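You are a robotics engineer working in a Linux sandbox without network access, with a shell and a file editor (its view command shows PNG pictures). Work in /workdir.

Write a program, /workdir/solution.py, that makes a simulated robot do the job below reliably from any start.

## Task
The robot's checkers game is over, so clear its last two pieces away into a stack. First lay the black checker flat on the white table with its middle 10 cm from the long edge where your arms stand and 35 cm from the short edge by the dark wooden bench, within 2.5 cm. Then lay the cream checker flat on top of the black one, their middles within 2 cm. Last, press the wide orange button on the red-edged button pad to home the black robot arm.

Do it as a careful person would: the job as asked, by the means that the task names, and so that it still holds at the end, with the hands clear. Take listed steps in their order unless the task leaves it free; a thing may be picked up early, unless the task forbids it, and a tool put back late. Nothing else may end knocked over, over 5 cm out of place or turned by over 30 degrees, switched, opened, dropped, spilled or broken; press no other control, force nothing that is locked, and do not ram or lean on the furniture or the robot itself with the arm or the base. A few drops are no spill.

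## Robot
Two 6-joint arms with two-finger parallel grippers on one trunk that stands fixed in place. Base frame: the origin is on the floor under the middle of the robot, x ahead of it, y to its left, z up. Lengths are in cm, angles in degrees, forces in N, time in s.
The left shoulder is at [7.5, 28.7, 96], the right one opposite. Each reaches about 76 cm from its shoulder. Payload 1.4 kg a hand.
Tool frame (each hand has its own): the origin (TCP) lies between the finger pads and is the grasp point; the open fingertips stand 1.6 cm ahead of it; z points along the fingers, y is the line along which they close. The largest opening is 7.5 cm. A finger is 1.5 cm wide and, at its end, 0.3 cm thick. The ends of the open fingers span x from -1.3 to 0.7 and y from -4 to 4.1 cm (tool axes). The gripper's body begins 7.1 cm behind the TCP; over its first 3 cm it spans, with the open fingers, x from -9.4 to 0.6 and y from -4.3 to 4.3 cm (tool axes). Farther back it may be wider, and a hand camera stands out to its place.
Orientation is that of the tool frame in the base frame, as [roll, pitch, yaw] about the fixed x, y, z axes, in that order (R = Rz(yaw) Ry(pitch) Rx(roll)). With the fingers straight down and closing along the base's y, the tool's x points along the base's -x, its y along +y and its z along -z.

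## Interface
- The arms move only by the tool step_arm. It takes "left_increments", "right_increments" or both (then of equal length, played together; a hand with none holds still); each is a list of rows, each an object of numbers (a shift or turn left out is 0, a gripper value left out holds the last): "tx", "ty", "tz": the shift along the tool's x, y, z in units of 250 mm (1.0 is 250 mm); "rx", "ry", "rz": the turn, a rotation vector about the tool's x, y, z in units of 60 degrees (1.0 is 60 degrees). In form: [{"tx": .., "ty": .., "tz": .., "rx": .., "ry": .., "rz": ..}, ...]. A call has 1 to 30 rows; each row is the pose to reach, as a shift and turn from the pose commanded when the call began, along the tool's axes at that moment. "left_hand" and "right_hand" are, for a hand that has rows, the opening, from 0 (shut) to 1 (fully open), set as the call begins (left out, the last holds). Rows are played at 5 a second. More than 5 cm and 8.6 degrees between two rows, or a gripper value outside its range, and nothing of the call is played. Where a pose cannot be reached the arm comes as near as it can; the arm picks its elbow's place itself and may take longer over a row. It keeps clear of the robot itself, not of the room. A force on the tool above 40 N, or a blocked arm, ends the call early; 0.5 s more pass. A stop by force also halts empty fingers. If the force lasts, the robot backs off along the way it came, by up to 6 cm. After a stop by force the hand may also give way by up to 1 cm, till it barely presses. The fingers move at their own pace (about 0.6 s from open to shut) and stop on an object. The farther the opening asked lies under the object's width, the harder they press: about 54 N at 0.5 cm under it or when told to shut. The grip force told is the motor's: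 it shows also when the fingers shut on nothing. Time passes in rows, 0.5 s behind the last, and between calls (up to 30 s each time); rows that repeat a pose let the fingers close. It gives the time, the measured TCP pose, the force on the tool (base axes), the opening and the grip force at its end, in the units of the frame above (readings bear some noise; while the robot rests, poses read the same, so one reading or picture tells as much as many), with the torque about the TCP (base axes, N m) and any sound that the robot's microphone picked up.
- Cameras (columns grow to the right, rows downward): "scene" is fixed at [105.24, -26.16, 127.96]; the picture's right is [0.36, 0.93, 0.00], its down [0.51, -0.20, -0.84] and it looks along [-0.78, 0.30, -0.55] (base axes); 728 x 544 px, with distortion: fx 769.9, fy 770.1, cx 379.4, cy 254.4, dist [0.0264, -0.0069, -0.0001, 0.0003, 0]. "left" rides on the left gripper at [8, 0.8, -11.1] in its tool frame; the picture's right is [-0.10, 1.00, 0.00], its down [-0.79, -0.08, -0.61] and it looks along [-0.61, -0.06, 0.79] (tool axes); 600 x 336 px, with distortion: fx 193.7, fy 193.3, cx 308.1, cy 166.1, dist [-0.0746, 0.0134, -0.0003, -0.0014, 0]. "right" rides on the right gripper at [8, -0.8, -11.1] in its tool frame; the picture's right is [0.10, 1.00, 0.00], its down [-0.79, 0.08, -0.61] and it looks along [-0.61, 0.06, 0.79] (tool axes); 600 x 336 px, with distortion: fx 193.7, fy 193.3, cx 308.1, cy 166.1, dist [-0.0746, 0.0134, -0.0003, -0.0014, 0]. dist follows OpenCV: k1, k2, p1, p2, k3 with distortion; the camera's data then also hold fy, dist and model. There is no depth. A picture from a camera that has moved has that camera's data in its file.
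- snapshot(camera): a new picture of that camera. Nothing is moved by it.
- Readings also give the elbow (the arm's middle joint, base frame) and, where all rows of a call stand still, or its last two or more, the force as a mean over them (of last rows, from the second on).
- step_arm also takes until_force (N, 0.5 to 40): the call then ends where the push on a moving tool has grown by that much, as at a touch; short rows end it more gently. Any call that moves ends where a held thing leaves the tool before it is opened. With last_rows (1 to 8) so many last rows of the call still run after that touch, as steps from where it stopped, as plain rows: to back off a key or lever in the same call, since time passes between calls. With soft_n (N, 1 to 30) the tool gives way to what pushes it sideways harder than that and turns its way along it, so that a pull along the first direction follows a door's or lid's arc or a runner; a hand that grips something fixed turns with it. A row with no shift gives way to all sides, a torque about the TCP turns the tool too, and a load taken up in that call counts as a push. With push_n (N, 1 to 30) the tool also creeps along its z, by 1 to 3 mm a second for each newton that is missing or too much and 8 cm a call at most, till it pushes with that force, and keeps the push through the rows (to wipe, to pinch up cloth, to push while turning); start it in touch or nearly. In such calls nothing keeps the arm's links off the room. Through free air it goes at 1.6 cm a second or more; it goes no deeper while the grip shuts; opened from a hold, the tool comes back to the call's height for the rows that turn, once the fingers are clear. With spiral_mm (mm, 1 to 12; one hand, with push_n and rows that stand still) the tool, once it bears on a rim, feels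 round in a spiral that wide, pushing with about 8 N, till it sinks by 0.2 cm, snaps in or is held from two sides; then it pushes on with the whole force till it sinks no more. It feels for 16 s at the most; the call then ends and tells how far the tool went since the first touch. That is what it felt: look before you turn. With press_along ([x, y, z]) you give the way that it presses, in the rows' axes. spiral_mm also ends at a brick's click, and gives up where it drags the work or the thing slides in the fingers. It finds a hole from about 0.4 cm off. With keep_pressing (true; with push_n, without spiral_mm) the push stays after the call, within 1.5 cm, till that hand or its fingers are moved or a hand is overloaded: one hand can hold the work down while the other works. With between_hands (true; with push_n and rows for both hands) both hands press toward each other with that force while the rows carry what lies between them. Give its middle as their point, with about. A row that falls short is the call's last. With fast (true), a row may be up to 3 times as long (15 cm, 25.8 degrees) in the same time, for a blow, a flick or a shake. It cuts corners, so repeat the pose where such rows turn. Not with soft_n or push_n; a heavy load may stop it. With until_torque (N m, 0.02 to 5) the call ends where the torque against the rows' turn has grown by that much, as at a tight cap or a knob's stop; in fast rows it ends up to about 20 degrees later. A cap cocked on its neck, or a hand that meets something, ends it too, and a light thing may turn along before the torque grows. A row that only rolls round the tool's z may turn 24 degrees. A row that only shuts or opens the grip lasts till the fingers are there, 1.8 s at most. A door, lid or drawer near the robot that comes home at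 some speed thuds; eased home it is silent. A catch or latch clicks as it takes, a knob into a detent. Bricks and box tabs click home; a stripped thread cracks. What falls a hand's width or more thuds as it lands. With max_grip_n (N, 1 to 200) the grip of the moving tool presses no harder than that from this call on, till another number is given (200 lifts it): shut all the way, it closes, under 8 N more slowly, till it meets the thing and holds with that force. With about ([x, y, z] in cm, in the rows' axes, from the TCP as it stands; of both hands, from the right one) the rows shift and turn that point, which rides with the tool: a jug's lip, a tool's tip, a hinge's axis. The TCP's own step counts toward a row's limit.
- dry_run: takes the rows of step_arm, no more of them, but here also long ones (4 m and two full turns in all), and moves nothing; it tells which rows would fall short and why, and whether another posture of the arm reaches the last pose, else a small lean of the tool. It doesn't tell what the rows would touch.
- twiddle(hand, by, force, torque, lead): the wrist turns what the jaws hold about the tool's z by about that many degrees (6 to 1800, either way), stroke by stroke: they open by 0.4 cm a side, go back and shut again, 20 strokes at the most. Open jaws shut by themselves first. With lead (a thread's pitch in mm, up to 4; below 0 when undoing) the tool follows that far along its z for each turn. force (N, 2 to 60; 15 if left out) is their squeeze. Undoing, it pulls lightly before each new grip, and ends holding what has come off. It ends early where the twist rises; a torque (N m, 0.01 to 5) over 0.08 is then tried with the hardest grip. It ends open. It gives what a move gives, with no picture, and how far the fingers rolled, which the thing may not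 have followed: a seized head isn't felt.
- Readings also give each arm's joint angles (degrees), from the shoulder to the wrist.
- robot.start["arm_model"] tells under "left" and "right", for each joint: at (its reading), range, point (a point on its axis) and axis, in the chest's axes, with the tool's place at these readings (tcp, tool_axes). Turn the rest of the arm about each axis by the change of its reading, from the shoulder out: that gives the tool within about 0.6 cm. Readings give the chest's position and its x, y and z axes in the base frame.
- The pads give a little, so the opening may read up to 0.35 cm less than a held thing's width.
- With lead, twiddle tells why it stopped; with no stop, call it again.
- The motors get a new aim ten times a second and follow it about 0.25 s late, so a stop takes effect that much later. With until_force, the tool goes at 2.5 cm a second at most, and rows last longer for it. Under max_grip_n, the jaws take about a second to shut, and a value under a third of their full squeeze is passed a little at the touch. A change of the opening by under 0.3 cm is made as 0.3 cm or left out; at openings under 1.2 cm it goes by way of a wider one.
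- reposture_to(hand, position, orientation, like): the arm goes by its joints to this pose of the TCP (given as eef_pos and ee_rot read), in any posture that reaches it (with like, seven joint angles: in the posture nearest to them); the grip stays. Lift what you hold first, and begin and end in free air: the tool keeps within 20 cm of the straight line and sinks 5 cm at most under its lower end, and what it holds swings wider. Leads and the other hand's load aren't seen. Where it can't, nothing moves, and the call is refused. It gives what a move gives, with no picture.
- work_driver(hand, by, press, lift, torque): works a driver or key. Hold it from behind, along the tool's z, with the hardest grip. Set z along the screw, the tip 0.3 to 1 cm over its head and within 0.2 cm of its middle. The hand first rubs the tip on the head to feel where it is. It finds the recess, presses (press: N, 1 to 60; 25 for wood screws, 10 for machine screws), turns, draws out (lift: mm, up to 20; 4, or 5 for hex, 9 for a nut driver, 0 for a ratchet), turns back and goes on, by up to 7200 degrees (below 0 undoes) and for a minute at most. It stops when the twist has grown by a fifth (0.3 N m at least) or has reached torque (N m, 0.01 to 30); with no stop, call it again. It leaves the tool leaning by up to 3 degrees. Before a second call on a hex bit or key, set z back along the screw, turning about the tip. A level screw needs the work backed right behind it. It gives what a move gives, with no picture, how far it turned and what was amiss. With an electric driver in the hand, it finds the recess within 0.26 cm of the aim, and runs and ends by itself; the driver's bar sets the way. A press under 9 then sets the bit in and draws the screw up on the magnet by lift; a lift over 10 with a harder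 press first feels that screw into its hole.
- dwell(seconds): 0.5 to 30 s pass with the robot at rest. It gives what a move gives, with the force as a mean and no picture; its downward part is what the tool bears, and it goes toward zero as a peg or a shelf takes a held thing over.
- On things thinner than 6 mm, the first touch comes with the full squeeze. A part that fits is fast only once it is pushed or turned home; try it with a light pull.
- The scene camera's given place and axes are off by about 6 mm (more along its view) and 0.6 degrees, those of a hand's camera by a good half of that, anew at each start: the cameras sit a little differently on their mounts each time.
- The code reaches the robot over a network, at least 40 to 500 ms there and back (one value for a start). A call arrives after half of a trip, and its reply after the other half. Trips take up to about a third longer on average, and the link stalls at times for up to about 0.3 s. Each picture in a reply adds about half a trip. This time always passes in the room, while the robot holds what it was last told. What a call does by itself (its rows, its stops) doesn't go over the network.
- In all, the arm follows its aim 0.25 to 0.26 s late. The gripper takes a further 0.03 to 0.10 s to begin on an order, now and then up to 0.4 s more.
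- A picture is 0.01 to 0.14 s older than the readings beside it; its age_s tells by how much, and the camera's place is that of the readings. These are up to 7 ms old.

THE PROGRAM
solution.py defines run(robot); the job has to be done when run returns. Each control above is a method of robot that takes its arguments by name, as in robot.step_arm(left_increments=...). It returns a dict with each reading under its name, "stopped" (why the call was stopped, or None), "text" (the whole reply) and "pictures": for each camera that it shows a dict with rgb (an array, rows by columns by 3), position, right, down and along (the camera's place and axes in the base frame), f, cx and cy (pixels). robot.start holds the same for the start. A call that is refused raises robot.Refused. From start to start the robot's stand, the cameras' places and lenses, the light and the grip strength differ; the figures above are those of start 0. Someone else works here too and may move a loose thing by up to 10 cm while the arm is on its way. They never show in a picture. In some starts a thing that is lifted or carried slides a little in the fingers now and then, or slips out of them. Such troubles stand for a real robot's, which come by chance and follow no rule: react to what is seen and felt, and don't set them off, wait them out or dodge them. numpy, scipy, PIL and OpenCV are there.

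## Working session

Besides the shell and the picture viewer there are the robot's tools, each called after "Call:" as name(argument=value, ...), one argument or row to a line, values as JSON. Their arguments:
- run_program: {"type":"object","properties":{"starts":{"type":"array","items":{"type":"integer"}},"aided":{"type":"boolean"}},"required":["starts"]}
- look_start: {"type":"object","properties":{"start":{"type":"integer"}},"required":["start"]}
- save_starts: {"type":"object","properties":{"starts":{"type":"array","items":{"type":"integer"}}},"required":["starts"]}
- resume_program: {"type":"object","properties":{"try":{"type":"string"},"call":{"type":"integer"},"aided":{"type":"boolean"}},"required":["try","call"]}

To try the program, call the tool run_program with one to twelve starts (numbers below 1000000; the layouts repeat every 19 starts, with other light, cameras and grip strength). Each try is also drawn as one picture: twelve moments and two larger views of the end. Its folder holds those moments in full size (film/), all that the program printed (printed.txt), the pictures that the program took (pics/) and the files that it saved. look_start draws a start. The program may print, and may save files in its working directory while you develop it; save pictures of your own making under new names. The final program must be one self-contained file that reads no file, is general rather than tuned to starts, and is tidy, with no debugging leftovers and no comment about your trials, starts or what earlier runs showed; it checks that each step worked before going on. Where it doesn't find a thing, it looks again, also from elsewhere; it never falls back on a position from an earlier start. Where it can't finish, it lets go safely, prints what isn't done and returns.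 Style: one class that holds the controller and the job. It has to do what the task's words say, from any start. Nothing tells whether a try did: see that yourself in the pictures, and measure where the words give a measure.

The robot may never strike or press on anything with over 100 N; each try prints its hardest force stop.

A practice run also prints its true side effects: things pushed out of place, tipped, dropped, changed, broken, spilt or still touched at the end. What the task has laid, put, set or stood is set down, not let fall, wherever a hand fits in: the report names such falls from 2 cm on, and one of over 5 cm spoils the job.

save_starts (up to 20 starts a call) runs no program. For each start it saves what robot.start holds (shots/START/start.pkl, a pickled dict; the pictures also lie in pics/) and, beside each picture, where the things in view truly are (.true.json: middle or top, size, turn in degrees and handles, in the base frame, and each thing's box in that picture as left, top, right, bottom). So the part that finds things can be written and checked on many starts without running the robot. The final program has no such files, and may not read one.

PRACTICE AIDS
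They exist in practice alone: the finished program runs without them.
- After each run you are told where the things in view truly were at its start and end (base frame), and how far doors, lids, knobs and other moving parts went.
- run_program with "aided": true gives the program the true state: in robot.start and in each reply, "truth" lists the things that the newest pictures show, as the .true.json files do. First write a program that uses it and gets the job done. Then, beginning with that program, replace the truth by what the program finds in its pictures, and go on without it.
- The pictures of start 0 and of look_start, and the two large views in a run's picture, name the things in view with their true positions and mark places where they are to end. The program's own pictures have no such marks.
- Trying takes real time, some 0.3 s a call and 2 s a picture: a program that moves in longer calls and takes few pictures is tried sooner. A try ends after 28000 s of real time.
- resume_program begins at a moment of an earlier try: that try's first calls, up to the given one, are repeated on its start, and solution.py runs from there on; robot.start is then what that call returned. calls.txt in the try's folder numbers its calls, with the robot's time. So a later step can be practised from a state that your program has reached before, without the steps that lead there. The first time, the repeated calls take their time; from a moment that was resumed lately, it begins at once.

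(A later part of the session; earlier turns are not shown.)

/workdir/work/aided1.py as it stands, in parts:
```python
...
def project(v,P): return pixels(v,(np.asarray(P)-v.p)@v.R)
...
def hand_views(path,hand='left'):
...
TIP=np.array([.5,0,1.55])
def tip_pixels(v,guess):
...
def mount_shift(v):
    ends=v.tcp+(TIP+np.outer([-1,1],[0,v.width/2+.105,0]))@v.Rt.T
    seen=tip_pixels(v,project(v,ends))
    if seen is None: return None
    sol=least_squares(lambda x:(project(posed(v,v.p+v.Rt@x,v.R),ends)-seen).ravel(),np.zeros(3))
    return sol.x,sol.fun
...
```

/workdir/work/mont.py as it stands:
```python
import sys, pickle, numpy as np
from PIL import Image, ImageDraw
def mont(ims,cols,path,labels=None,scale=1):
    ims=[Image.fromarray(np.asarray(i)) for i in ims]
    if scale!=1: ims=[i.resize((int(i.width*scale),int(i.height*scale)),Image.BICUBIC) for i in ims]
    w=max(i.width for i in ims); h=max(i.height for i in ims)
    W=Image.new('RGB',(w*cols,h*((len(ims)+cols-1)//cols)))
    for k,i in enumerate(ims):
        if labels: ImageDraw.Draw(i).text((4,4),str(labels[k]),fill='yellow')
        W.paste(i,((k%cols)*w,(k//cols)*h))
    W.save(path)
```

```bash
cd /workdir/work; cat > t9.py <<'E'
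import sys; from board import *
from mont import mont
np.set_printoptions(precision=2,suppress=True)
ims=[];labs=[]
for s in range(20,28):
    for v in hand_views(f'../runs/009_start{s}/log.pkl'):
        if v.tag not in('calib','clear'): continue
        ends=v.tcp+(TIP+np.outer([-1,1],[0,v.width/2+.105,0]))@v.Rt.T
        g=project(v,ends); t=tip_pixels(v,g); m=mount_shift(v)
        print(s,v.tag,v.width,None if t is None else ((t-g).ravel(),m[0]), 'cam in tool',(v.p-v.tcp)@v.Rt)
        if v.tag=='calib':
            im=cv2.resize(v.rgb[115:185,225:395],None,fx=3,fy=3,interpolation=cv2.INTER_CUBIC)
            for p in g: cv2.circle(im,tuple(np.round((p-[225,115]+.5)*3).astype(int)),2,(255,0,0),-1)
            if t is not None:
              for p in t: cv2.circle(im,tuple(np.round((p-[225,115]+.5)*3).astype(int)),2,(0,255,0),-1)
            ims.append(im); labs.append(str(s))
mont(ims,3,'z.png',labs,1)
E
python t9.py | cut -c1-170 | sed 's/array//g'
```

```text
20 calib 7.5 (([-2.89,  2.93,  1.87,  3.23]), ([-0.16,  0.02,  0.7 ])) cam in tool [  8.01   0.79 -11.08]
20 calib 7.5 (([-2.9 ,  2.93,  1.85,  3.23]), ([-0.16,  0.03,  0.7 ])) cam in tool [  8.01   0.79 -11.08]
20 clear 3.6 (([-1.66,  2.65,  1.66,  2.64]), ([-0.32, -0.04,  0.89])) cam in tool [  8.05   0.86 -11.08]
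20 clear 3.6 (([-2.13,  3.12,  1.18,  3.1 ]), ([-0.29,  0.  ,  0.92])) cam in tool [  8.01   0.81 -11.1 ]
21 calib 7.5 (([-1.16,  2.82,  0.23,  2.97]), ([0.07, 0.04, 0.3 ])) cam in tool [  8.07   0.82 -11.14]
21 calib 7.5 (([-1.14,  2.82,  0.22,  2.84]), ([0.06, 0.04, 0.3 ])) cam in tool [  8.07   0.82 -11.14]
21 clear 3.58 (([-1.89,  3.05, -0.13,  2.8 ]), ([-0.1 ,  0.07,  0.57])) cam in tool [  8.08   0.77 -11.09]
21 clear 3.58 None cam in tool [  8.05   0.81 -11.09]
22 calib 7.5 (([-1.91, -2.34,  1.18, -2.08]), ([-0.36, -0.01,  0.28])) cam in tool [  8.05   0.79 -11.12]
22 calib 7.5 (([-1.96, -2.3 ,  1.16, -2.06]), ([-0.36, -0.  ,  0.28])) cam in tool [  8.05   0.79 -11.12]
22 clear 3.61 (([-2.04, -2.33,  0.35, -2.27]), ([-0.48,  0.01,  0.48])) cam in tool [  8.05   0.76 -11.11]
22 clear 3.6 (([-1.78, -2.3 ,  0.64, -2.37]), ([-0.49, -0.01,  0.48])) cam in tool [  8.06   0.77 -11.1 ]
23 calib 7.5 (([-4.33,  0.03, -1.51, -0.  ]), ([-0.23,  0.2 ,  0.36])) cam in tool [  8.07   0.77 -11.11]
23 calib 7.5 (([-4.34,  0.04, -1.53,  0.01]), ([-0.23,  0.2 ,  0.36])) cam in tool [  8.07   0.77 -11.11]
23 clear 3.6 (([-4.23,  0.29, -2.06,  0.25]), ([-0.32,  0.2 ,  0.54])) cam in tool [  8.01   0.77 -11.09]
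23 clear 3.59 (([-4.39,  0.51, -1.92,  0.46]), ([-0.36,  0.19,  0.63])) cam in tool [  8.04   0.78 -11.14]
24 calib 7.5 None cam in tool [  8.06   0.79 -11.12]
24 calib 7.5 (([-3.58, -0.34,  5.65, -0.82]), ([-0.67, -0.13,  1.05])) cam in tool [  8.06   0.78 -11.15]
24 calib 7.5 (([-3.61, -0.32,  5.67, -0.8 ]), ([-0.67, -0.13,  1.06])) cam in tool [  8.06   0.78 -11.15]
25 calib 7.5 None cam in tool [  8.05   0.84 -11.13]
25 calib 7.5 (([-7.48,  0.05, -2.25, -0.06]), ([-0.42,  0.32,  0.64])) cam in tool [  8.04   0.8  -11.09]
25 calib 7.5 (([-7.48,  0.05, -2.23, -0.06]), ([-0.42,  0.32,  0.64])) cam in tool [  8.04   0.8  -11.09]
25 clear 3.6 None cam in tool [  8.03   0.81 -11.09]
26 calib 7.51 (([-15.59,  -4.73,  -4.09,   5.13]), ([-0.79,  0.62,  1.26])) cam in tool [  8.04   0.74 -11.12]
26 calib 7.51 (([-2.39,  4.94, -3.87,  5.29]), ([0.4 , 0.28, 0.06])) cam in tool [  8.03   0.76 -11.13]
26 calib 7.51 (([-2.31,  4.96, -3.73,  5.18]), ([0.39, 0.27, 0.06])) cam in tool [  8.04   0.77 -11.14]
26 clear 3.59 None cam in tool [  8.04   0.74 -11.12]
26 clear 3.59 (([-15.63,   1.25,  -2.89,   4.89]), ([-1.42,  0.42,  2.66])) cam in tool [  8.04   0.78 -11.12]
27 calib 7.5 (([-15.1 , -13.56,   3.37,  -0.78]), ([-1.52,  0.24,  1.61])) cam in tool [  8.02   0.8  -11.08]
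27 calib 7.5 (([ 1.19,  1.09,  3.16, -0.1 ]), ([-0.1 , -0.17,  0.27])) cam in tool [  8.     0.79 -11.09]
27 calib 7.5 (([ 1.32,  1.08,  3.26, -0.24]), ([-0.11, -0.18,  0.26])) cam in tool [  8.     0.8  -11.09]
27 clear 3.59 None cam in tool [  8.01   0.81 -11.12]
27 clear 3.59 None cam in tool [  8.01   0.81 -11.08]
```

View /workdir/work/z.png

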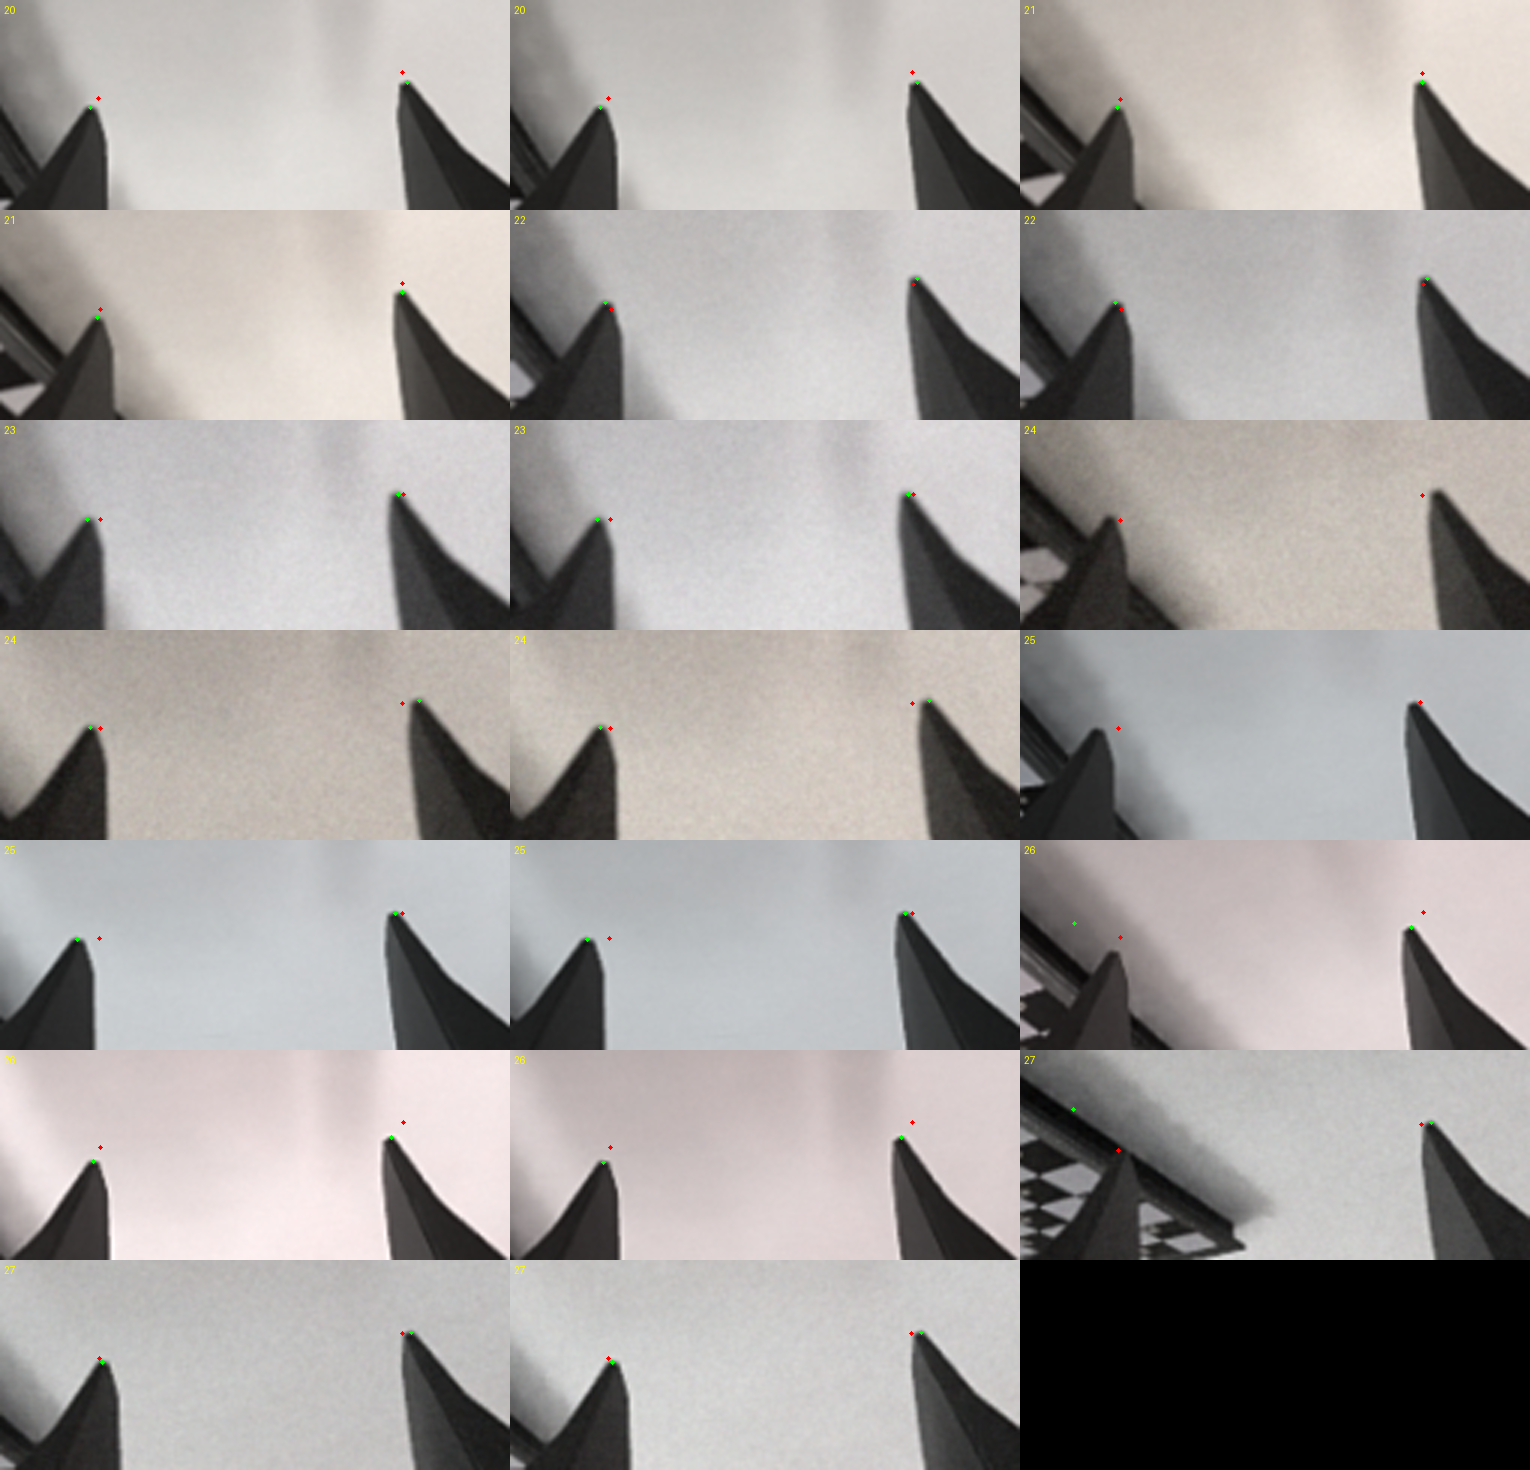

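```bash
cd /workdir; sed 's/\[(.\(chec\|butt\).*//' runs/009_start25/out.txt | head -66 | cut -c1-160
```

```text
   truth left [([60.1, 8.2, 76.1], 0), ([57.3, 13.7, 76.1], 0)] 
   look (343, 351) [ 0.01  0.2  -0.38] [-1.35  1.93  3.07]
   truth left [([60.1, 8.2, 76.1], 0), ([57.3, 13.7, 76.1], 0)] 
MOUNT left None
   truth left [([60.1, 8.2, 76.1], 0), ([57.3, 13.7, 76.1], 0)] 
MOUNT left (array([-0.42,  0.32,  0.64]), array([ 0.02,  0.2 , -0.02, -0.19]))
   truth left [([60.1, 8.2, 76.1], 0), ([57.3, 13.7, 76.1], 0)] 
   look (307, 337) [-0.56  0.05 -0.02] [-1.41  2.16  2.88]
PICK black [60.1  8.2 76.1] 31
   truth left [([60.1, 8.2, 76.1], 0), ([57.3, 13.7, 76.1], 0)] 
   look (127, 316) [-0.49 -0.24 -0.37] [-0.4   2.74  2.92]
 near [0.17 0.06 1.46]
   truth left [([60.1, 8.2, 76.1], 0), ([57.3, 13.7, 76.1], 0)] 
   look (238, 261) [-0.52  0.53 -0.44] [-0.55  2.64  2.57]
  down 0.55 [0.02 0.15 0.72] [-1.4, 1.5, 2.2]
  down 0.15 [-0.14  0.13  0.11] [-1.2, 0.8, 1.0]
  down 0 [-0.03  0.14  0.13] [0.1, 0.6, 1.0]
  down 0 [0.01 0.12 0.12] [-0.4, 1.2, 1.5]
  down 0 [ 0.    0.1  -0.04] [-0.1, 0.8, 2.7]
   truth left [([60.1, 8.2, 76.1], 0), ([57.3, 13.7, 76.1], 0)] 
   look (199, 223) [-0.47  0.76 -0.5 ] [-0.49  2.66  2.73]
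 LANDED [-0.    0.44 -0.01]
 closed 2.0 17.6 [0.05 0.54 0.  ]
   truth left [([60.1, 8.3, 77.8], 1), ([57.3, 13.7, 76.1], 0)] 
   look (243, 264) [-0.48  0.84 -0.56] [-0.47  2.73  2.61]
 lifted 2.0 [-0.18  0.11  1.7 ] [-0.33  0.02 -0.04]
LAY black [60.   25.   74.28]
   truth left [([60.1, 24.6, 76.0], 1), ([57.3, 13.7, 76.1], 0)] 
   look (127, 213) [-2.96  2.08 -0.71] [-2.01  1.86  3.71]
 carried 2.0 [-2.58  0.87  1.32] [-2.86  1.8  -0.43]
  down 0.55 [-0.12  0.08  0.46] [3.7, 1.2, 0.1]
  down 0.15 [-0.03  0.1   0.15] [-2.2, -0.3, 2.0]
  down 0 [0.03 0.09 0.18] [-1.6, 1.4, 3.2]
  down 0 [ 0.01  0.08 -0.11] [-2.1, 0.7, 1.8]
   truth left [([62.7, 23.9, 74.5], 6), ([57.3, 13.7, 76.1], 0)] 
   look (77, 115) [-2.96  2.08 -0.71] [-2.01  1.86  3.71]
 SET [ 0.03  0.1  -0.01]
 opened [ 0.03  0.15 -0.02]
   truth left [([62.6, 23.9, 74.3], 0), ([57.3, 13.7, 76.1], 0)] 
   look (272, 340) [-3.34  3.28 -0.31] [-1.41  2.44  2.59]
   truth scene [([62.6, 23.9, 74.3], 0), ([57.3, 13.7, 76.1], 0)] 
PICK cream [57.3 13.7 76.1] 27
   truth left [([62.6, 23.9, 74.3], 0), ([57.3, 13.7, 76.1], 0)] 
   look (207, 257) [-3.23  3.49 -0.29] [-0.46  2.43  2.83]
 near [-0.1   0.2   1.35]
   truth left [([62.6, 23.9, 74.3], 0), ([57.3, 13.7, 76.1], 0)] 
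   look (165, 206) [-3.29  3.4  -0.33] [-0.43  2.48  2.69]
  down 0.55 [0.06 0.05 0.69] [-5.8, 1.6, 1.7]
  down 0.15 [-0.02  0.04  0.2 ] [-4.2, 2.0, 1.0]
  down 0 [-0.05  0.03  0.06] [0.2, -0.5, 1.4]
   truth left [([62.6, 23.9, 74.3], 0), ([57.3, 13.7, 76.1], 0)] 
   look (149, 180) [-3.31  3.46 -0.4 ] [-0.43  2.53  2.69]
 LANDED [-0.11  0.1   0.02]
 closed 0.0 19.9 [-0.15  0.08 -0.02]
   truth left [([62.6, 23.9, 74.3], 0), ([57.4, 13.7, 76.1], 0)] 
   look (155, 206) [-3.33  3.39 -0.45] [-0.46  2.55  2.94]
 lifted 0.0 [-0.06 -0.13  1.63] [-0.4  -0.16  1.6 ]
MISSED
PICK cream [57.4 13.7 76.1] 27
   truth left [([62.6, 23.9, 74.3], 0), ([57.4, 13.7, 76.1], 0)] 
   look (207, 257) [-3.38  3.23 -0.39] [-0.39  2.52  2.75]
 near [ 0.   -0.06  1.34]
   truth left [([62.6, 23.9, 74.3], 0), ([57.4, 13.7, 76.1], 0)] 
   look (163, 206) [-3.38  3.2  -0.34] [-0.44  2.5   2.67]
  down 0.55 [-0.12  0.02  0.53] [-6.2, 2.4, 0.5]
  down 0.15 [-0.05 -0.05  0.02] [-1.7, 0.7, 0.2]
```

```bash
cd /workdir/work; cat > see.py <<'E'
from itertools import product
from types import SimpleNamespace

import cv2
import numpy as np
from scipy import ndimage
from scipy.optimize import least_squares
from scipy.spatial.transform import Rotation

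UP = np.array([0.0, 0.0, 1.0])
SQUARE = 2.775
BOARD_HALF = 12.5
BOARD_HEIGHT = 1.8
RADIUS = 1.05
THICKNESS = 0.55
TIP = np.array([0.5, 0.0, 1.55])
TIP_HALF = 0.17


def spin(vector):
    return Rotation.from_rotvec(vector, degrees=True).as_matrix()


def turn(degrees):
    return spin(degrees * UP)


def rotvec(matrix):
    return Rotation.from_matrix(matrix).as_rotvec(degrees=True)


def make_view(picture):
    rgb = np.asarray(picture["rgb"], np.uint8)
    u, _, vt = np.linalg.svd(np.column_stack([picture["right"], picture["down"], picture["along"]]))
    free = np.zeros(rgb.shape[:2], np.float32)
    free[2:-2, 2:-2] = 1
    return SimpleNamespace(
        rgb=rgb.astype(np.float32), grey=rgb.astype(np.float32).mean(2), free=free,
        place=np.array(picture["position"], float), axes=u @ vt,
        focal=np.array([picture["f"], picture.get("fy", picture["f"])]),
        middle=np.array([picture["cx"], picture["cy"]]), dist=picture.get("dist", [0] * 5))


def moved(view, rotation=np.eye(3), about=0.0, shift=0.0):
    place = about + rotation @ (view.place - about) + shift
    return SimpleNamespace(**{**vars(view), "place": place, "axes": rotation @ view.axes})


def project(view, points):
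    seen = (points - view.place) @ view.axes
    depth = np.maximum(seen[..., 2], 1e-3)
    x, y = np.clip(seen[..., 0] / depth, -3, 3), np.clip(seen[..., 1] / depth, -3, 3)
    k1, k2, p1, p2, k3 = view.dist
    r2 = x * x + y * y
    gain = 1 + r2 * (k1 + r2 * (k2 + r2 * k3))
    bent = [x * gain + 2 * p1 * x * y + p2 * (r2 + 2 * x * x), y * gain + p1 * (r2 + 2 * y * y) + 2 * p2 * x * y]
    return np.stack(bent, -1) * view.focal + view.middle


def sample(image, pixels):
    rows = pixels.reshape(-1, pixels.shape[-2], 2).astype(np.float32)
    return cv2.remap(image, rows[..., 0], rows[..., 1], cv2.INTER_LINEAR).reshape(pixels.shape[:-1] + image.shape[2:])


def grid(reach, step):
    line = np.arange(-round(reach / step), round(reach / step) + 1) * step
    x, y = np.meshgrid(line, line, indexing="ij")
    return np.stack([x, y, 0 * x], -1)


def hide(view, points):
    cv2.fillConvexPoly(view.free, cv2.convexHull(np.round(project(view, points)).astype(np.int32)), 0)


def hide_fingers(view, tcp, axes, width):
    finger = np.array([[.5, -.1, 1.7], [.5, .4, 1.7], [-.9, -.1, 1.7], [1.6, -.1, -6], [1.6, 2.4, -6],
                       [-3, -.1, -6], [1, 1.5, -2]]) + [0, width / 2, 0]
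    body = np.array([[x, y, z] for x, z in ((-4, -6.3), (2, -6.3), (1, -12)) for y in (-5, 5)])
    for part in (finger, finger * [1, -1, 1], body):
        hide(view, tcp + part @ axes.T)


def match_board(view, centre, axes, reach):
    cell = SQUARE / 8
    steps = int(reach / cell)
    pixels = project(view, centre + grid((26 + steps) * cell, cell) @ axes.T)
    image = np.log(cv2.blur(sample(view.grey, pixels), (3, 3)) + 25)
    free = sample(view.free, pixels) > 0.99
    a, b, c, d = image[:-4, :-4], image[4:, 4:], image[:-4, 4:], image[4:, :-4]
    free = free[:-4, :-4] & free[4:, 4:] & free[:-4, 4:] & free[4:, :-4]
    crossing = [free * (np.clip(contrast / 0.4, 0, 1) - 0.35)
                for contrast in (np.minimum(a, b) - np.maximum(c, d), np.minimum(c, d) - np.maximum(a, b))]
    size = 2 * steps + 1
    score = sum(crossing[(i + j) % 2][8 * i:8 * i + size, 8 * j:8 * j + size] for i in range(7) for j in range(7))
    score = cv2.blur(score.astype(np.float32), (3, 3))
    best = np.unravel_index(score.argmax(), score.shape)
    return score[best], axes @ np.array([best[0] - steps, best[1] - steps, 0]) * cell


def square_edges():
    sides = np.array([[1.0, 0, 0], [-1, 0, 0], [0, 1, 0], [0, -1, 0]])
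    edges = [(np.array([i - 3.5, j - 3.5, 0]) - inward / 2 + along * np.cross(inward, UP), inward)
             for i, j, inward, along in product(range(8), range(8), sides, (-0.27, 0, 0.27)) if (i + j) % 2 == 0]
    points, inwards = map(np.array, zip(*edges))
    return points * SQUARE, inwards


EDGES = square_edges()


def align(view, centre, axes, schedule=((1.0, 9), (0.8, 7), (0.6, 4.5), (0.45, 4.5), (0.4, 4.5))):
    points, inwards = centre + EDGES[0] @ axes.T, EDGES[1] @ axes.T
    grey = cv2.GaussianBlur(view.grey, (0, 0), 0.6)
    across = np.linspace(-1, 1, 25)
    for span, least in schedule:
        pixels = project(view, points)
        along = project(view, points + 0.1 * np.cross(inwards, UP)) - pixels
        along /= np.linalg.norm(along, axis=1, keepdims=True) + 1e-9
        normal = along[:, ::-1] * [1, -1]
        scale = 10 * np.sum((project(view, points + 0.1 * inwards) - pixels) * normal, 1)
        normal, scale = normal * np.sign(scale)[:, None], np.abs(scale)
        half = np.maximum(scale * span, 2.0)[:, None]
        line = pixels[:, None] + (half * across)[..., None] * normal[:, None]
        profile = sum(sample(grey, line + side * along[:, None]) for side in (-1, 0, 1)) / 3
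        slope = np.gradient(profile, axis=1) * 12 / half
        peak, steepest = slope.argmax(1), slope.max(1)
        weight = np.maximum(slope - 0.6 * steepest[:, None], 0) * (np.abs(np.arange(25) - peak[:, None]) * half < 24)
        offset = (weight * across * half).sum(1) / (weight.sum(1) + 1e-9)
        usable = (sample(view.free, line).min(1) > 0.99) & (scale * SQUARE > 4.5)
        usable &= scale * SQUARE > min(least, np.median(scale * SQUARE))
        good = usable & (peak > 1) & (peak < 23) & (steepest > 4)
        good &= profile[:, -4:].mean(1) > profile[:, :4].mean(1) + 8
        if good.sum() < 30:
            return None
        target = pixels + offset[:, None] * normal

        def misfit(x):
            seen = project(moved(view, spin(x[:3]), centre, x[3:]), points[good])
            return np.r_[np.sum((seen - target[good]) * normal[good], 1), 0.3 * x]

        fit = least_squares(misfit, np.zeros(6), loss="cauchy", f_scale=1.5 * span ** 2)
        view = moved(view, spin(fit.x[:3]), centre, fit.x[3:])
    view.hits = int(np.sum(np.abs(fit.fun[:-6]) < 0.6))
    view.misses = int(usable.sum()) - view.hits
    return view


def register(view, centre, axes, pivot, angles, reach):
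    guesses = []
    for vector in product(angles, repeat=3):
        guess = moved(view, spin(vector), pivot)
        score, shift = match_board(guess, centre, axes, reach)
        guesses.append((score, moved(guess, shift=-shift)))
    guesses.sort(key=lambda guess: -guess[0])
    fits = [align(guess, centre, axes) for guess in [view] + [guess for _, guess in guesses[:4]]]
    fits = [fit for fit in fits if fit and fit.hits > max(60, 3 * fit.misses)]
    return sorted(fits, key=lambda fit: fit.misses - fit.hits)
E
cat > data.py <<'E'
import pickle,glob
from see import *
def board_of(truth,old):
    b=[t for t in truth or [] if t['name']=='checkers board']
    if not b: return old
    b=b[0]; h=[t for t in truth if t['name']=='checkers board folding half']
    R=turn(b['yaw'])
    if h:
        d=np.array(h[0]['centre'])-b['centre']; yaw=np.degrees(np.arctan2(d[1],d[0])); R=turn((yaw+b['yaw'])/2)
    return np.r_[(np.array(b['centre'])+R@[6.3,0,0])[:2],75.8],R
def views(path,cams=('left','right','scene')):
    L=pickle.load(open(path,'rb')); last=L[0][1]; tag='start'; board=None
    for t,r in L:
        if 'left_eef_pos' in r: last=r; tag=t
        board=board_of(r.get('truth'),board)
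        for cam,pic in r.get('pictures',{}).items():
            if cam not in cams: continue
            v=make_view(pic); v.cam=cam; v.tag=tag; v.board=board; v.truth=r.get('truth'); v.read=last
            if cam!='scene':
                v.tcp=np.array(last[cam+'_eef_pos']); v.Rt=Rotation.from_euler('xyz',last[cam+'_ee_rot'],degrees=True).as_matrix(); v.width=last[cam+'_grip_width']
                hide_fingers(v,v.tcp,v.Rt,v.width)
            yield v
def corr(v,w):
    D=w.axes@v.axes.T; return D,w.place+D@(v.tcp-v.place)-v.tcp
E
cat > t10.py <<'E'
import sys,time; from data import *
np.set_printoptions(precision=2,suppress=True)
for p in sys.argv[1:]:
  for h in ('left','right'):
    D,dp,known=np.eye(3),np.zeros(3),False; out=[]
    for v in views(p+'/log.pkl',(h,)):
        if v.tag in('start','press'): continue
        t=time.time()
        prior=moved(v,D,v.tcp,dp)
        fits=register(prior,*v.board,v.tcp+dp,(-1.5,0,1.5) if known else (-6,-3,0,3,6),1.2 if known else 3.2)
        if fits:
            D1,dp1=corr(v,fits[0]); ch=np.linalg.norm(dp1-dp); rot=np.linalg.norm(rotvec(D1@D.T))
            spread=max(np.linalg.norm(corr(v,f)[1]-dp1) for f in fits)
            out.append(f"{v.tag[:4]}:{fits[0].hits}/{fits[0].misses} {ch:.2f} {rot:.1f} n{len(fits)} s{spread:.2f}")
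            D,dp,known=D1,dp1,True
        else: out.append(v.tag+':FAIL')
    print(p[-10:],h,dp,'|'.join(out[:18]),f'{time.time()-t:.2f}s')
E
python t10.py ../runs/009_start2{4,5,7}
```

```text
09_start24 left [ 0.65 -0.13 -1.04] surv:293/34 0.56 1.8 n4 s0.01|cali:238/34 0.41 0.3 n5 s0.00|cali:318/33 0.22 0.5 n5 s0.00|cali:318/33 0.02 0.0 n5 s0.00|hove:313/37 0.38 1.2 n5 s0.00|near:238/29 0.13 0.2 n5 s0.00|land:210/29 0.10 0.1 n5 s0.00|lift:252/23 0.16 0.2 n5 s0.00|hove:295/45 0.17 0.1 n5 s0.00|near:241/28 0.13 0.2 n5 s0.00|land:201/31 0.05 0.1 n5 s0.00|lift:246/26 0.10 0.1 n5 s0.00|hove:311/33 0.17 0.1 n5 s0.00|near:249/27 0.12 0.1 n5 s0.00|land:193/42 0.10 0.1 n5 s0.00|lift:263/30 0.21 0.1 n5 s0.00|hove:324/34 0.26 0.2 n5 s0.00|near:263/29 0.10 0.2 n5 s0.00 0.15s
09_start24 right [0. 0. 0.]  0.16s
09_start25 left [ 0.27  0.71 -0.82] surv:343/8 0.44 3.9 n5 s0.01|cali:266/36 0.36 0.3 n5 s0.00|cali:320/29 0.18 0.4 n5 s0.00|cali:320/29 0.00 0.0 n5 s0.00|hove:292/12 0.59 1.0 n5 s0.00|near:231/23 0.24 0.3 n5 s0.00|land:205/21 0.24 0.2 n5 s0.00|lift:240/22 0.14 0.2 n5 s0.00|carr:251/27 0.55 1.1 n5 s3.99|set:FAIL|clea:337/23 0.26 0.4 n5 s0.00|hove:278/11 0.19 0.9 n5 s0.00|near:211/19 0.13 0.1 n5 s0.00|land:188/19 0.09 0.1 n5 s0.00|lift:239/20 0.08 0.3 n5 s0.00|hove:273/12 0.20 0.1 n5 s0.00|near:216/21 0.06 0.1 n5 s0.00|land:194/19 0.07 0.1 n5 s0.00 0.12s
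09_start25 right [0. 0. 0.]  0.13s
09_start27 left [-0.28  0.35 -0.03] surv:312/9 0.55 1.9 n4 s0.01|cali:187/51 0.72 0.4 n5 s0.01|cali:338/25 0.36 0.5 n5 s0.01|cali:339/24 0.02 0.0 n5 s0.00|hove:351/25 0.66 1.2 n5 s0.00|near:230/38 0.10 0.1 n5 s0.00|land:165/33 0.12 0.1 n5 s0.00|lift:218/39 0.04 0.2 n5 s0.00|carried:FAIL|set:FAIL|clea:207/29 0.70 0.3 n4 s0.03|hove:281/20 0.49 0.5 n5 s0.00|near:178/20 0.13 0.2 n5 s0.00|land:124/23 0.06 0.1 n5 s0.02|lift:171/14 0.12 0.3 n5 s0.00|carr:148/39 0.38 0.4 n3 s4.02|set:FAIL|clea:257/17 0.06 0.3 n5 s0.00 0.12s
09_start27 right [-0.37  0.06  0.06] cali:297/3 0.48 1.8 n5 s0.00|cali:381/1 0.34 0.3 n5 s0.00|cali:369/4 0.34 0.4 n5 s0.00|cali:370/3 0.01 0.0 n5 s0.00|rhov:378/6 0.35 0.3 n5 s0.00|rnea:371/10 0.08 0.1 n5 s0.00 0.13s
```

```bash
cd /workdir/work; cat > build.py <<'E'
import sys,os,pickle; from data import *
def registered(p):
    f='cache/'+os.path.basename(p)+'.pkl'
    if os.path.exists(f): return pickle.load(open(f,'rb'))
    st={}; out=[]; scene=None
    for v in views(p+'/log.pkl'):
        if v.cam=='scene':
            if scene is None:
                fits=register(v,*v.board,v.board[0],(0,),3.2); scene=fits[0]
            w=moved(v); w.place,w.axes=scene.place,scene.axes; w.hits=999
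        else:
            if v.tag in('start','press'): continue
            known=v.cam in st; D,dp=st.get(v.cam,(np.eye(3),np.zeros(3))); prior=moved(v,D,v.tcp,dp)
            fits=[f for f in register(prior,*v.board,v.tcp+dp,(-1.5,0,1.5) if known else (-6,-3,0,3,6),1.2 if known else 3.2) if not known or np.linalg.norm(corr(v,f)[1]-dp)<1.5]
            if not fits: continue
            w=fits[0]; st[v.cam]=corr(v,w)
        w.rgb=w.rgb.astype(np.uint8); w.free=w.free.astype(np.uint8); w.grey=None; w.read={k:x for k,x in w.read.items() if k not in('pictures','truth','arm_model','text')}; w.run=os.path.basename(p); out.append(w)
    pickle.dump(out,open(f,'wb')); return out
def load(p):
    for w in registered(p):
        w.rgb=w.rgb.astype(np.float32); w.free=w.free.astype(np.float32); w.grey=w.rgb.mean(2); yield w
def discs(vs):
    cur=None
    for v in vs:
        ch=[np.array(c) for c in {tuple(t['centre']) for t in v.truth if t['name']=='checker'}]
        if cur is None: ch.sort(key=lambda c:c[1]); cur=dict(black=ch[0],cream=ch[1])
        seen={}
        if len(ch)==2:
            e=lambda a,b:np.linalg.norm(a-cur['black'])**.5+np.linalg.norm(b-cur['cream'])**.5
            if e(*ch)>e(*ch[::-1]): ch=ch[::-1]
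            if np.linalg.norm((ch[0]-ch[1])[:2])<1.5 and ch[0][2]>ch[1][2]: ch=ch[::-1]
            seen=dict(black=ch[0],cream=ch[1])
        elif ch: seen={min(cur,key=lambda k:np.linalg.norm(cur[k]-ch[0])):ch[0]}
        cur.update(seen); v.discs=dict(cur); v.seen=set(seen); yield v
if __name__=='__main__':
    for p in sys.argv[1:]: print(p,len(registered(p)))
E
mkdir -p cache; python build.py ../runs/009_start2{0,1,2,3} ../runs/008_start{0,2,3} & python build.py ../runs/009_start2{4,5,6,7} ../runs/008_start{4,6,7}; wait
cat > t11.py <<'E'
from build import *; from mont import mont
ims=[]
for p in sorted(glob.glob('../runs/009_*')):
    row=[]
    for v in discs(load(p)):
        if v.cam=='right' or v.tag not in('start','hover','clear','near'): continue
        for k in v.seen:
            u=project(v,v.discs[k]); 
            im=cv2.getRectSubPix(v.rgb,(50,50),tuple(map(float,u))).astype(np.uint8); row.append((v.cam,k,v.tag,cv2.resize(im,None,fx=2,fy=2,interpolation=cv2.INTER_CUBIC)))
    row.sort(key=lambda t:(t[1],t[0]))
    sel=[r[3] for k in('black','cream') for r in ([r for r in row if r[1]==k]*3)[-9:]]
    ims+=sel
mont(ims,18,'z.png')
E
python t11.py
```

```text
../runs/009_start24 21
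../runs/009_start25 28
../runs/009_start26 24
../runs/009_start27 27
../runs/008_start4 2
../runs/008_start6 2
../runs/008_start7 19
../runs/009_start20 28
../runs/009_start21 27
../runs/009_start22 29
../runs/009_start23 27
../runs/008_start0 13
../runs/008_start2 15
../runs/008_start3 24
```

View /workdir/work/z.png

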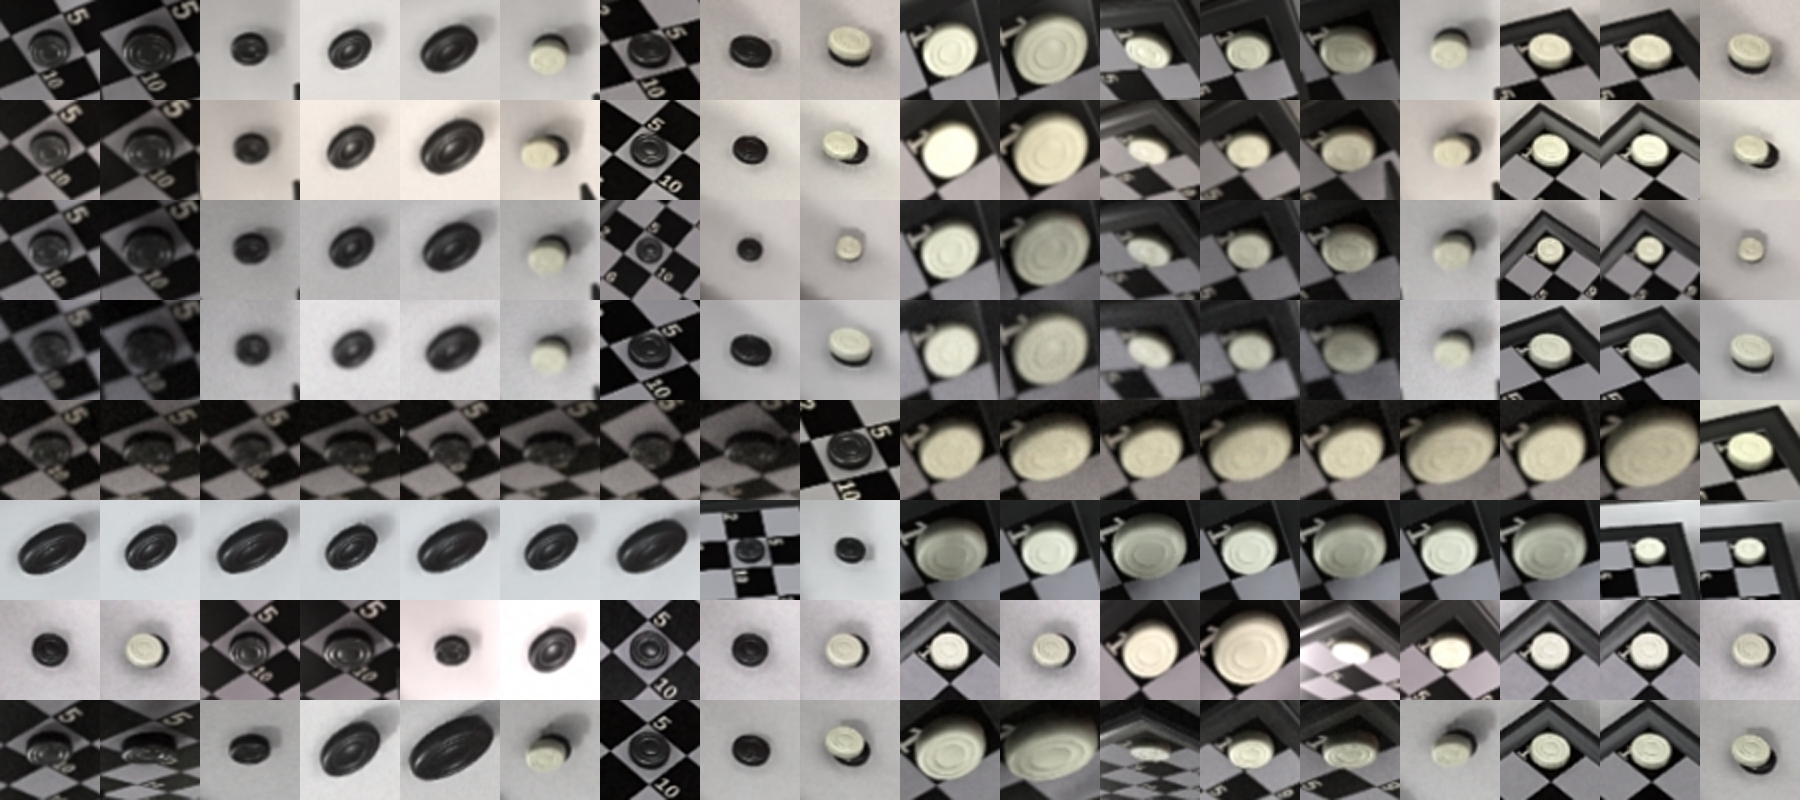

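```bash
cd /workdir/work; cat > disc.py <<'E'
from see import *
INSIDE = np.array([0.25, 0.55, 0.78, 0.92])
OUTSIDE = np.array([1.08, 1.22, 1.5, 1.9])


def outlines(view, centres, count):
    angles = np.arange(count) * 2 * np.pi / count
    ring = np.column_stack([np.cos(angles), np.sin(angles), 0 * angles])
    away = (centres - view.place) * [1, 1, 0]
    far = np.tanh(3 * away @ ring.T / np.linalg.norm(away, axis=1, keepdims=True))
    edge = RADIUS * ring + far[..., None] * UP * (THICKNESS / 2 - 0.05)
    scaled = np.r_[INSIDE, OUTSIDE][:, None, None] * edge[:, None]
    return centres[:, None] + scaled.reshape(len(centres), -1, 3)


def backdrop(view, points, centre, axes):
    rays = (points - view.place) @ axes
    eye = (view.place - centre) @ axes
    face, foot = (eye[:2] + rays[..., :2] * (height - eye[2]) / rays[..., 2:] for height in (0, -BOARD_HEIGHT))
    cells = face / SQUARE
    plain = (np.abs(cells).max(-1) < 4) & (np.abs(cells - np.round(cells)).min(-1) > 0.04)
    odd = np.floor(cells).sum(-1) % 2 == 1
    table = np.minimum(np.abs(face).max(-1), np.abs(foot).max(-1)) > BOARD_HALF + 0.3
    return plain & odd | table, plain & ~odd


def average(values, weights, least=1e-6):
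    return (values * weights).sum(1, keepdims=True) / np.maximum(weights.sum(1, keepdims=True), least)


def checker_scores(view, colour, centres, centre, axes, count=16):
    points = outlines(view, centres, count)
    pixels = project(view, points)
    rgb, free = sample(view.rgb, pixels), sample(view.free, pixels) > 0.99
    light, dark = (kind & free for kind in backdrop(view, points, centre, axes))
    grey = rgb.mean(-1)
    inside = np.arange(grey.shape[1]) < len(INSIDE) * count
    around = np.arange(grey.shape[1]) >= (len(INSIDE) + 1) * count
    white = average(grey, light & around) + 1
    if colour == "black":
        black = average(np.minimum(grey, average(grey, dark & around)), dark & around)
        level = (grey - black) / np.maximum(white - black, 25)
        sign = np.clip(np.where(light, 1 - level, np.minimum(level, 2 * (0.85 - level))) / 0.45, 0, 1)
        known = light | dark
    else:
        warm = rgb[..., :2].mean(-1)
        tint = (warm * (average(rgb[..., 2], light & around) + 1) / (average(warm, light & around) + 1) - rgb[..., 2]) / white
        sign = np.clip(np.maximum(tint / 0.12, (grey / white - 1.1) / 0.3), 0, 1) * (tint < 0.4 * grey / white)
        known = free
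    least = 0.6 * len(INSIDE) * count
    a,b=average(sign, known & inside, least)[:,0],average(sign, known & ~inside, least)[:,0]
    return (a-b) * (free.mean(1) > 0.7) * ((light & around).sum(1) > 3),a,b


def resting(points, centre, axes):
    reach = np.abs((points - centre) @ axes)[..., :2].max(-1)
    height = centre[2] + THICKNESS / 2 - BOARD_HEIGHT * (reach > BOARD_HALF)
    return np.concatenate([points[..., :2], height[..., None]], -1), np.abs(reach - BOARD_HALF - 0.1) > 0.8


def find_checker(view, colour, near, reach, centre, axes):
    spots, fits = resting((near + grid(reach, 0.25)).reshape(-1, 3), centre, axes)
    spots = spots[fits & (sample(view.free, project(view, spots)[None])[0] > 0.99)] if len(spots)<32000 else spots[fits]
    if not len(spots): return None
    scores = np.concatenate([checker_scores(view, colour, spots[i:i+4000], centre, axes)[0] for i in range(0,len(spots),4000)])
    fine = spots[scores.argmax()] + grid(0.32, 0.04).reshape(-1, 3)
    s,a,b = checker_scores(view, colour, fine, centre, axes, 40)
    k=s.argmax()
    return fine[k],s[k],a[k],b[k],spots,scores
E
cat > t12.py <<'E'
from build import *; from disc import *
import time
rows=[]
for p in sys.argv[1:]:
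    for v in discs(load(p)):
        if v.cam=='right' or v.tag not in('start','hover','clear','near','survey','park'): continue
        for k in v.seen:
            d=v.discs[k]
            if abs(d[2]-76.1)>.15 and abs(d[2]-74.3)>.15: continue
            if k=='black' and np.linalg.norm(d-v.discs['cream'])<2: continue
            r=find_checker(v,k,d+[.4,.3,0],10,*v.board)
            far=np.linalg.norm((r[4]-d)[:,:2],axis=1)>2
            rows.append((k,v.cam,v.tag,'B' if d[2]>75.5 else 'T',p[-2:],np.linalg.norm((r[0]-d)[:2]),r[1],r[2],r[3],r[5][far].max(),(r[0]-d)[:2]))
pickle.dump(rows,open(f'rows{os.getpid()}.pkl','wb'))
E
cat > rows.py <<'E'
import pickle,glob,os,numpy as np,itertools
rows=[]
for f in glob.glob('rows*.pkl'): rows+=pickle.load(open(f,'rb')); os.remove(f)
rows.sort(key=lambda r:r[:4])
for key,g in itertools.groupby(rows,key=lambda r:r[:4]):
    g=list(g); a=np.array([r[5:10] for r in g]); ok=a[:,0]<.6; e=np.array([r[10] for r in g])[ok]
    print(*key,len(g),'bad',[r[4] for r in g if r[5]>=.6],'err %.2f max %.2f'%(np.median(a[:,0]),a[ok,0].max(initial=0)),'bias',e.mean(0).round(2),'score min %.2f med %.2f in %.2f out %.2f | false max %.2f med %.2f'%(a[ok,1].min(initial=9),*np.median(a[:,1:4],0),a[:,4].max(),np.median(a[:,4])))
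E
time (python t12.py ../runs/009_start2{0,1,2,3} ../runs/008_start{0,2,3} & python t12.py ../runs/009_start2{4,5,6,7} ../runs/008_start{4,6,7}; wait); python rows.py
```

```text
black left clear T 8 bad [] err 0.11 max 0.18 bias [0.02 0.08] score min 0.82 med 0.85 in 1.00 out 0.15 | false max 0.77 med 0.61
black left hover B 24 bad ['24', '24', '24', '24', '25', '26', '27', 't7', 't7', 't7', 't7', '20', '21', '22', '23', 't0', 't0', 't0', 't0', 't2', 't2', 't2', 't2', 't3'] err 6.09 max 0.00 bias [nan nan] score min 9.00 med 0.69 in 1.00 out 0.31 | false max 0.76 med 0.67
black left hover T 11 bad [] err 0.08 max 0.19 bias [0.   0.04] score min 0.87 med 0.89 in 1.00 out 0.11 | false max 0.64 med 0.42
black left near B 20 bad ['24', '24', '24', '24', '25', '26', '27', 't7', 't7', 't7', 't7', '20', '21', '22', '23', 't0', 't0', 't2', 't2', 't3'] err 2.46 max 0.00 bias [nan nan] score min 9.00 med 0.75 in 0.99 out 0.24 | false max 0.83 med 0.74
black left near T 10 bad [] err 0.08 max 0.13 bias [-0.02  0.03] score min 0.87 med 0.89 in 1.00 out 0.11 | false max 0.68 med 0.59
black left survey B 18 bad ['24', '25', '26', '27', 't4', 't6', 't7', 't7', '20', '21', '22', '23', 't0', 't0', 't2', 't2', 't3', 't3'] err 7.69 max 0.00 bias [nan nan] score min 9.00 med 0.65 in 0.86 out 0.21 | false max 0.69 med 0.66
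black scene clear T 8 bad [] err 0.03 max 0.08 bias [0.01 0.02] score min 0.87 med 0.89 in 1.00 out 0.11 | false max 0.53 med 0.49
black scene start B 14 bad ['24', '25', '26', '27', 't4', 't6', 't7', '20', '21', '22', '23', 't0', 't2', 't3'] err 2.43 max 0.00 bias [nan nan] score min 9.00 med 0.61 in 1.00 out 0.39 | false max 0.64 med 0.60
cream left clear B 8 bad ['25', '26', '27', '20', '21', '22', '23', 't3'] err 2.52 max 0.00 bias [nan nan] score min 9.00 med 0.58 in 0.99 out 0.40 | false max 0.59 med 0.56
cream left hover B 35 bad ['24', '24', '24', '24', '25', '25', '25', '25', '25', '26', '26', '27', '27', 't7', 't7', 't7', 't7', '20', '20', '21', '21', '22', '22', '23', '23', 't0', 't0', 't0', 't0', 't2', 't2', 't2', 't3', 't3'] err 2.44 max 0.30 bias [-0.03  0.3 ] score min 0.49 med 0.54 in 1.00 out 0.45 | false max 0.59 med 0.52
cream left near B 30 bad ['24', '24', '24', '24', '25', '25', '25', '25', '25', '26', '27', '27', 't7', 't7', 't7', 't7', '20', '20', '21', '21', '22', '22', '23', '23', 't0', 't0', 't2', 't2', 't3', 't3'] err 2.64 max 0.00 bias [nan nan] score min 9.00 med 0.56 in 1.00 out 0.43 | false max 0.64 med 0.55
cream left survey B 18 bad ['24', '25', '26', '27', 't4', 't6', 't7', 't7', '20', '21', '22', '23', 't0', 't0', 't2', 't2', 't3', 't3'] err 2.39 max 0.00 bias [nan nan] score min 9.00 med 0.57 in 0.99 out 0.41 | false max 0.60 med 0.56
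cream scene clear B 8 bad ['26', '27', '21', 't3'] err 0.57 max 0.50 bias [-0.13  0.22] score min 0.54 med 0.54 in 0.95 out 0.35 | false max 0.55 med 0.50
cream scene start B 14 bad ['27', 't6', '21', 't3'] err 0.27 max 0.48 bias [-0.07  0.26] score min 0.46 med 0.58 in 0.94 out 0.35 | false max 0.55 med 0.50
real	0m25.391s
user	0m43.708s
sys	0m3.744s
/workdir/work/rows.py:7: RuntimeWarning: Mean of empty slice.
  print(*key,len(g),'bad',[r[4] for r in g if r[5]>=.6],'err %.2f max %.2f'%(np.median(a[:,0]),a[ok,0].max(initial=0)),'bias',e.mean(0).round(2),'score min %.2f med %.2f in %.2f out %.2f | false max %.2f med %.2f'%(a[ok,1].min(initial=9),*np.median(a[:,1:4],0),a[:,4].max(),np.median(a[:,4])))
numpy/_core/_methods.py:136: RuntimeWarning: invalid value encountered in divide
  ret = um.true_divide(
```

```bash
cd /workdir/work; sed -i 's/return plain & odd | table, plain & ~odd/return plain \& ~odd | table, plain \& odd/' disc.py
cat > ev.sh <<'E'
python t12.py ../runs/009_start2{0,1,2,3} ../runs/008_start{0,2,3} & python t12.py ../runs/009_start2{4,5,6,7} ../runs/008_start{4,6,7}; wait; python -W ignore rows.py
E
bash ev.sh
```

```text
black left clear T 8 bad [] err 0.11 max 0.18 bias [0.02 0.08] score min 0.82 med 0.85 in 1.00 out 0.15 | false max 0.38 med 0.28
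black left hover B 24 bad [] err 0.14 max 0.57 bias [-0.06  0.13] score min 0.60 med 0.76 in 0.95 out 0.18 | false max 0.51 med 0.42
black left hover T 11 bad [] err 0.08 max 0.19 bias [0.   0.04] score min 0.87 med 0.89 in 1.00 out 0.11 | false max 0.34 med 0.22
black left near B 20 bad ['t0', '24', '24', '27', 't7'] err 0.40 max 0.52 bias [-0.13  0.2 ] score min 0.70 med 0.73 in 0.96 out 0.23 | false max 0.69 med 0.52
black left near T 10 bad [] err 0.08 max 0.13 bias [-0.02  0.03] score min 0.87 med 0.89 in 1.00 out 0.11 | false max 0.35 med 0.19
black left survey B 18 bad [] err 0.13 max 0.31 bias [-0.06  0.12] score min 0.59 med 0.66 in 0.95 out 0.30 | false max 0.46 med 0.44
black scene clear T 8 bad [] err 0.03 max 0.08 bias [0.01 0.02] score min 0.87 med 0.89 in 1.00 out 0.11 | false max 0.63 med 0.52
black scene start B 14 bad [] err 0.07 max 0.10 bias [ 0.02 -0.04] score min 0.83 med 0.87 in 1.00 out 0.12 | false max 0.57 med 0.42
cream left clear B 8 bad [] err 0.11 max 0.25 bias [ 0.09 -0.04] score min 0.38 med 0.76 in 0.91 out 0.15 | false max 0.29 med 0.24
cream left hover B 35 bad [] err 0.07 max 0.23 bias [ 0.09 -0.01] score min 0.76 med 0.85 in 0.98 out 0.14 | false max 0.52 med 0.24
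cream left near B 30 bad [] err 0.07 max 0.21 bias [ 0.07 -0.  ] score min 0.71 med 0.85 in 0.98 out 0.13 | false max 0.60 med 0.32
cream left survey B 18 bad [] err 0.11 max 0.20 bias [ 0.11 -0.02] score min 0.66 med 0.73 in 0.90 out 0.18 | false max 0.45 med 0.32
cream scene clear B 8 bad [] err 0.07 max 0.09 bias [ 0.01 -0.02] score min 0.73 med 0.81 in 0.98 out 0.17 | false max 0.52 med 0.36
cream scene start B 14 bad [] err 0.04 max 0.09 bias [-0.01  0.  ] score min 0.77 med 0.82 in 0.98 out 0.16 | false max 0.51 med 0.39
```

```bash
cd /workdir/work; cat > t13.py <<'E'
from build import *; from disc import *; from mont import mont
ims=[];labs=[]
def show(v,d,est,S=7,n=44):
    u=project(v,d); im=cv2.getRectSubPix(v.rgb,(n,n),tuple(map(float,u)))
    im=(np.clip(cv2.resize(im,None,fx=S,fy=S,interpolation=cv2.INTER_CUBIC),0,255)/255)**.6*255; im=im.astype(np.uint8)
    for c,col in((d,(0,255,0)),(est,(255,0,0))):
        P=outlines(v,c[None],24)[0].reshape(8,24,3); P=(P[3]+P[4])/2
        for q in project(v,P): cv2.circle(im,tuple(np.round((q-u+n/2)*S-.5).astype(int)),1,col,-1)
    return im
if __name__=='__main__':
  for p in ['008_start0','009_start24','009_start27','008_start7','009_start20','009_start23']:
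    done=set()
    for v in discs(load('../runs/'+p)):
        if v.cam=='left' and v.tag in('hover','near','landed') and v.tag not in done:
            done.add(v.tag); d=v.discs['black']; r=find_checker(v,'black',d,1,*v.board); ims.append(show(v,d,r[0] if r else d)); labs.append(p+v.tag)
  mont(ims,6,'z.png',labs)
E
python t13.py
```

```text
(no output)
```

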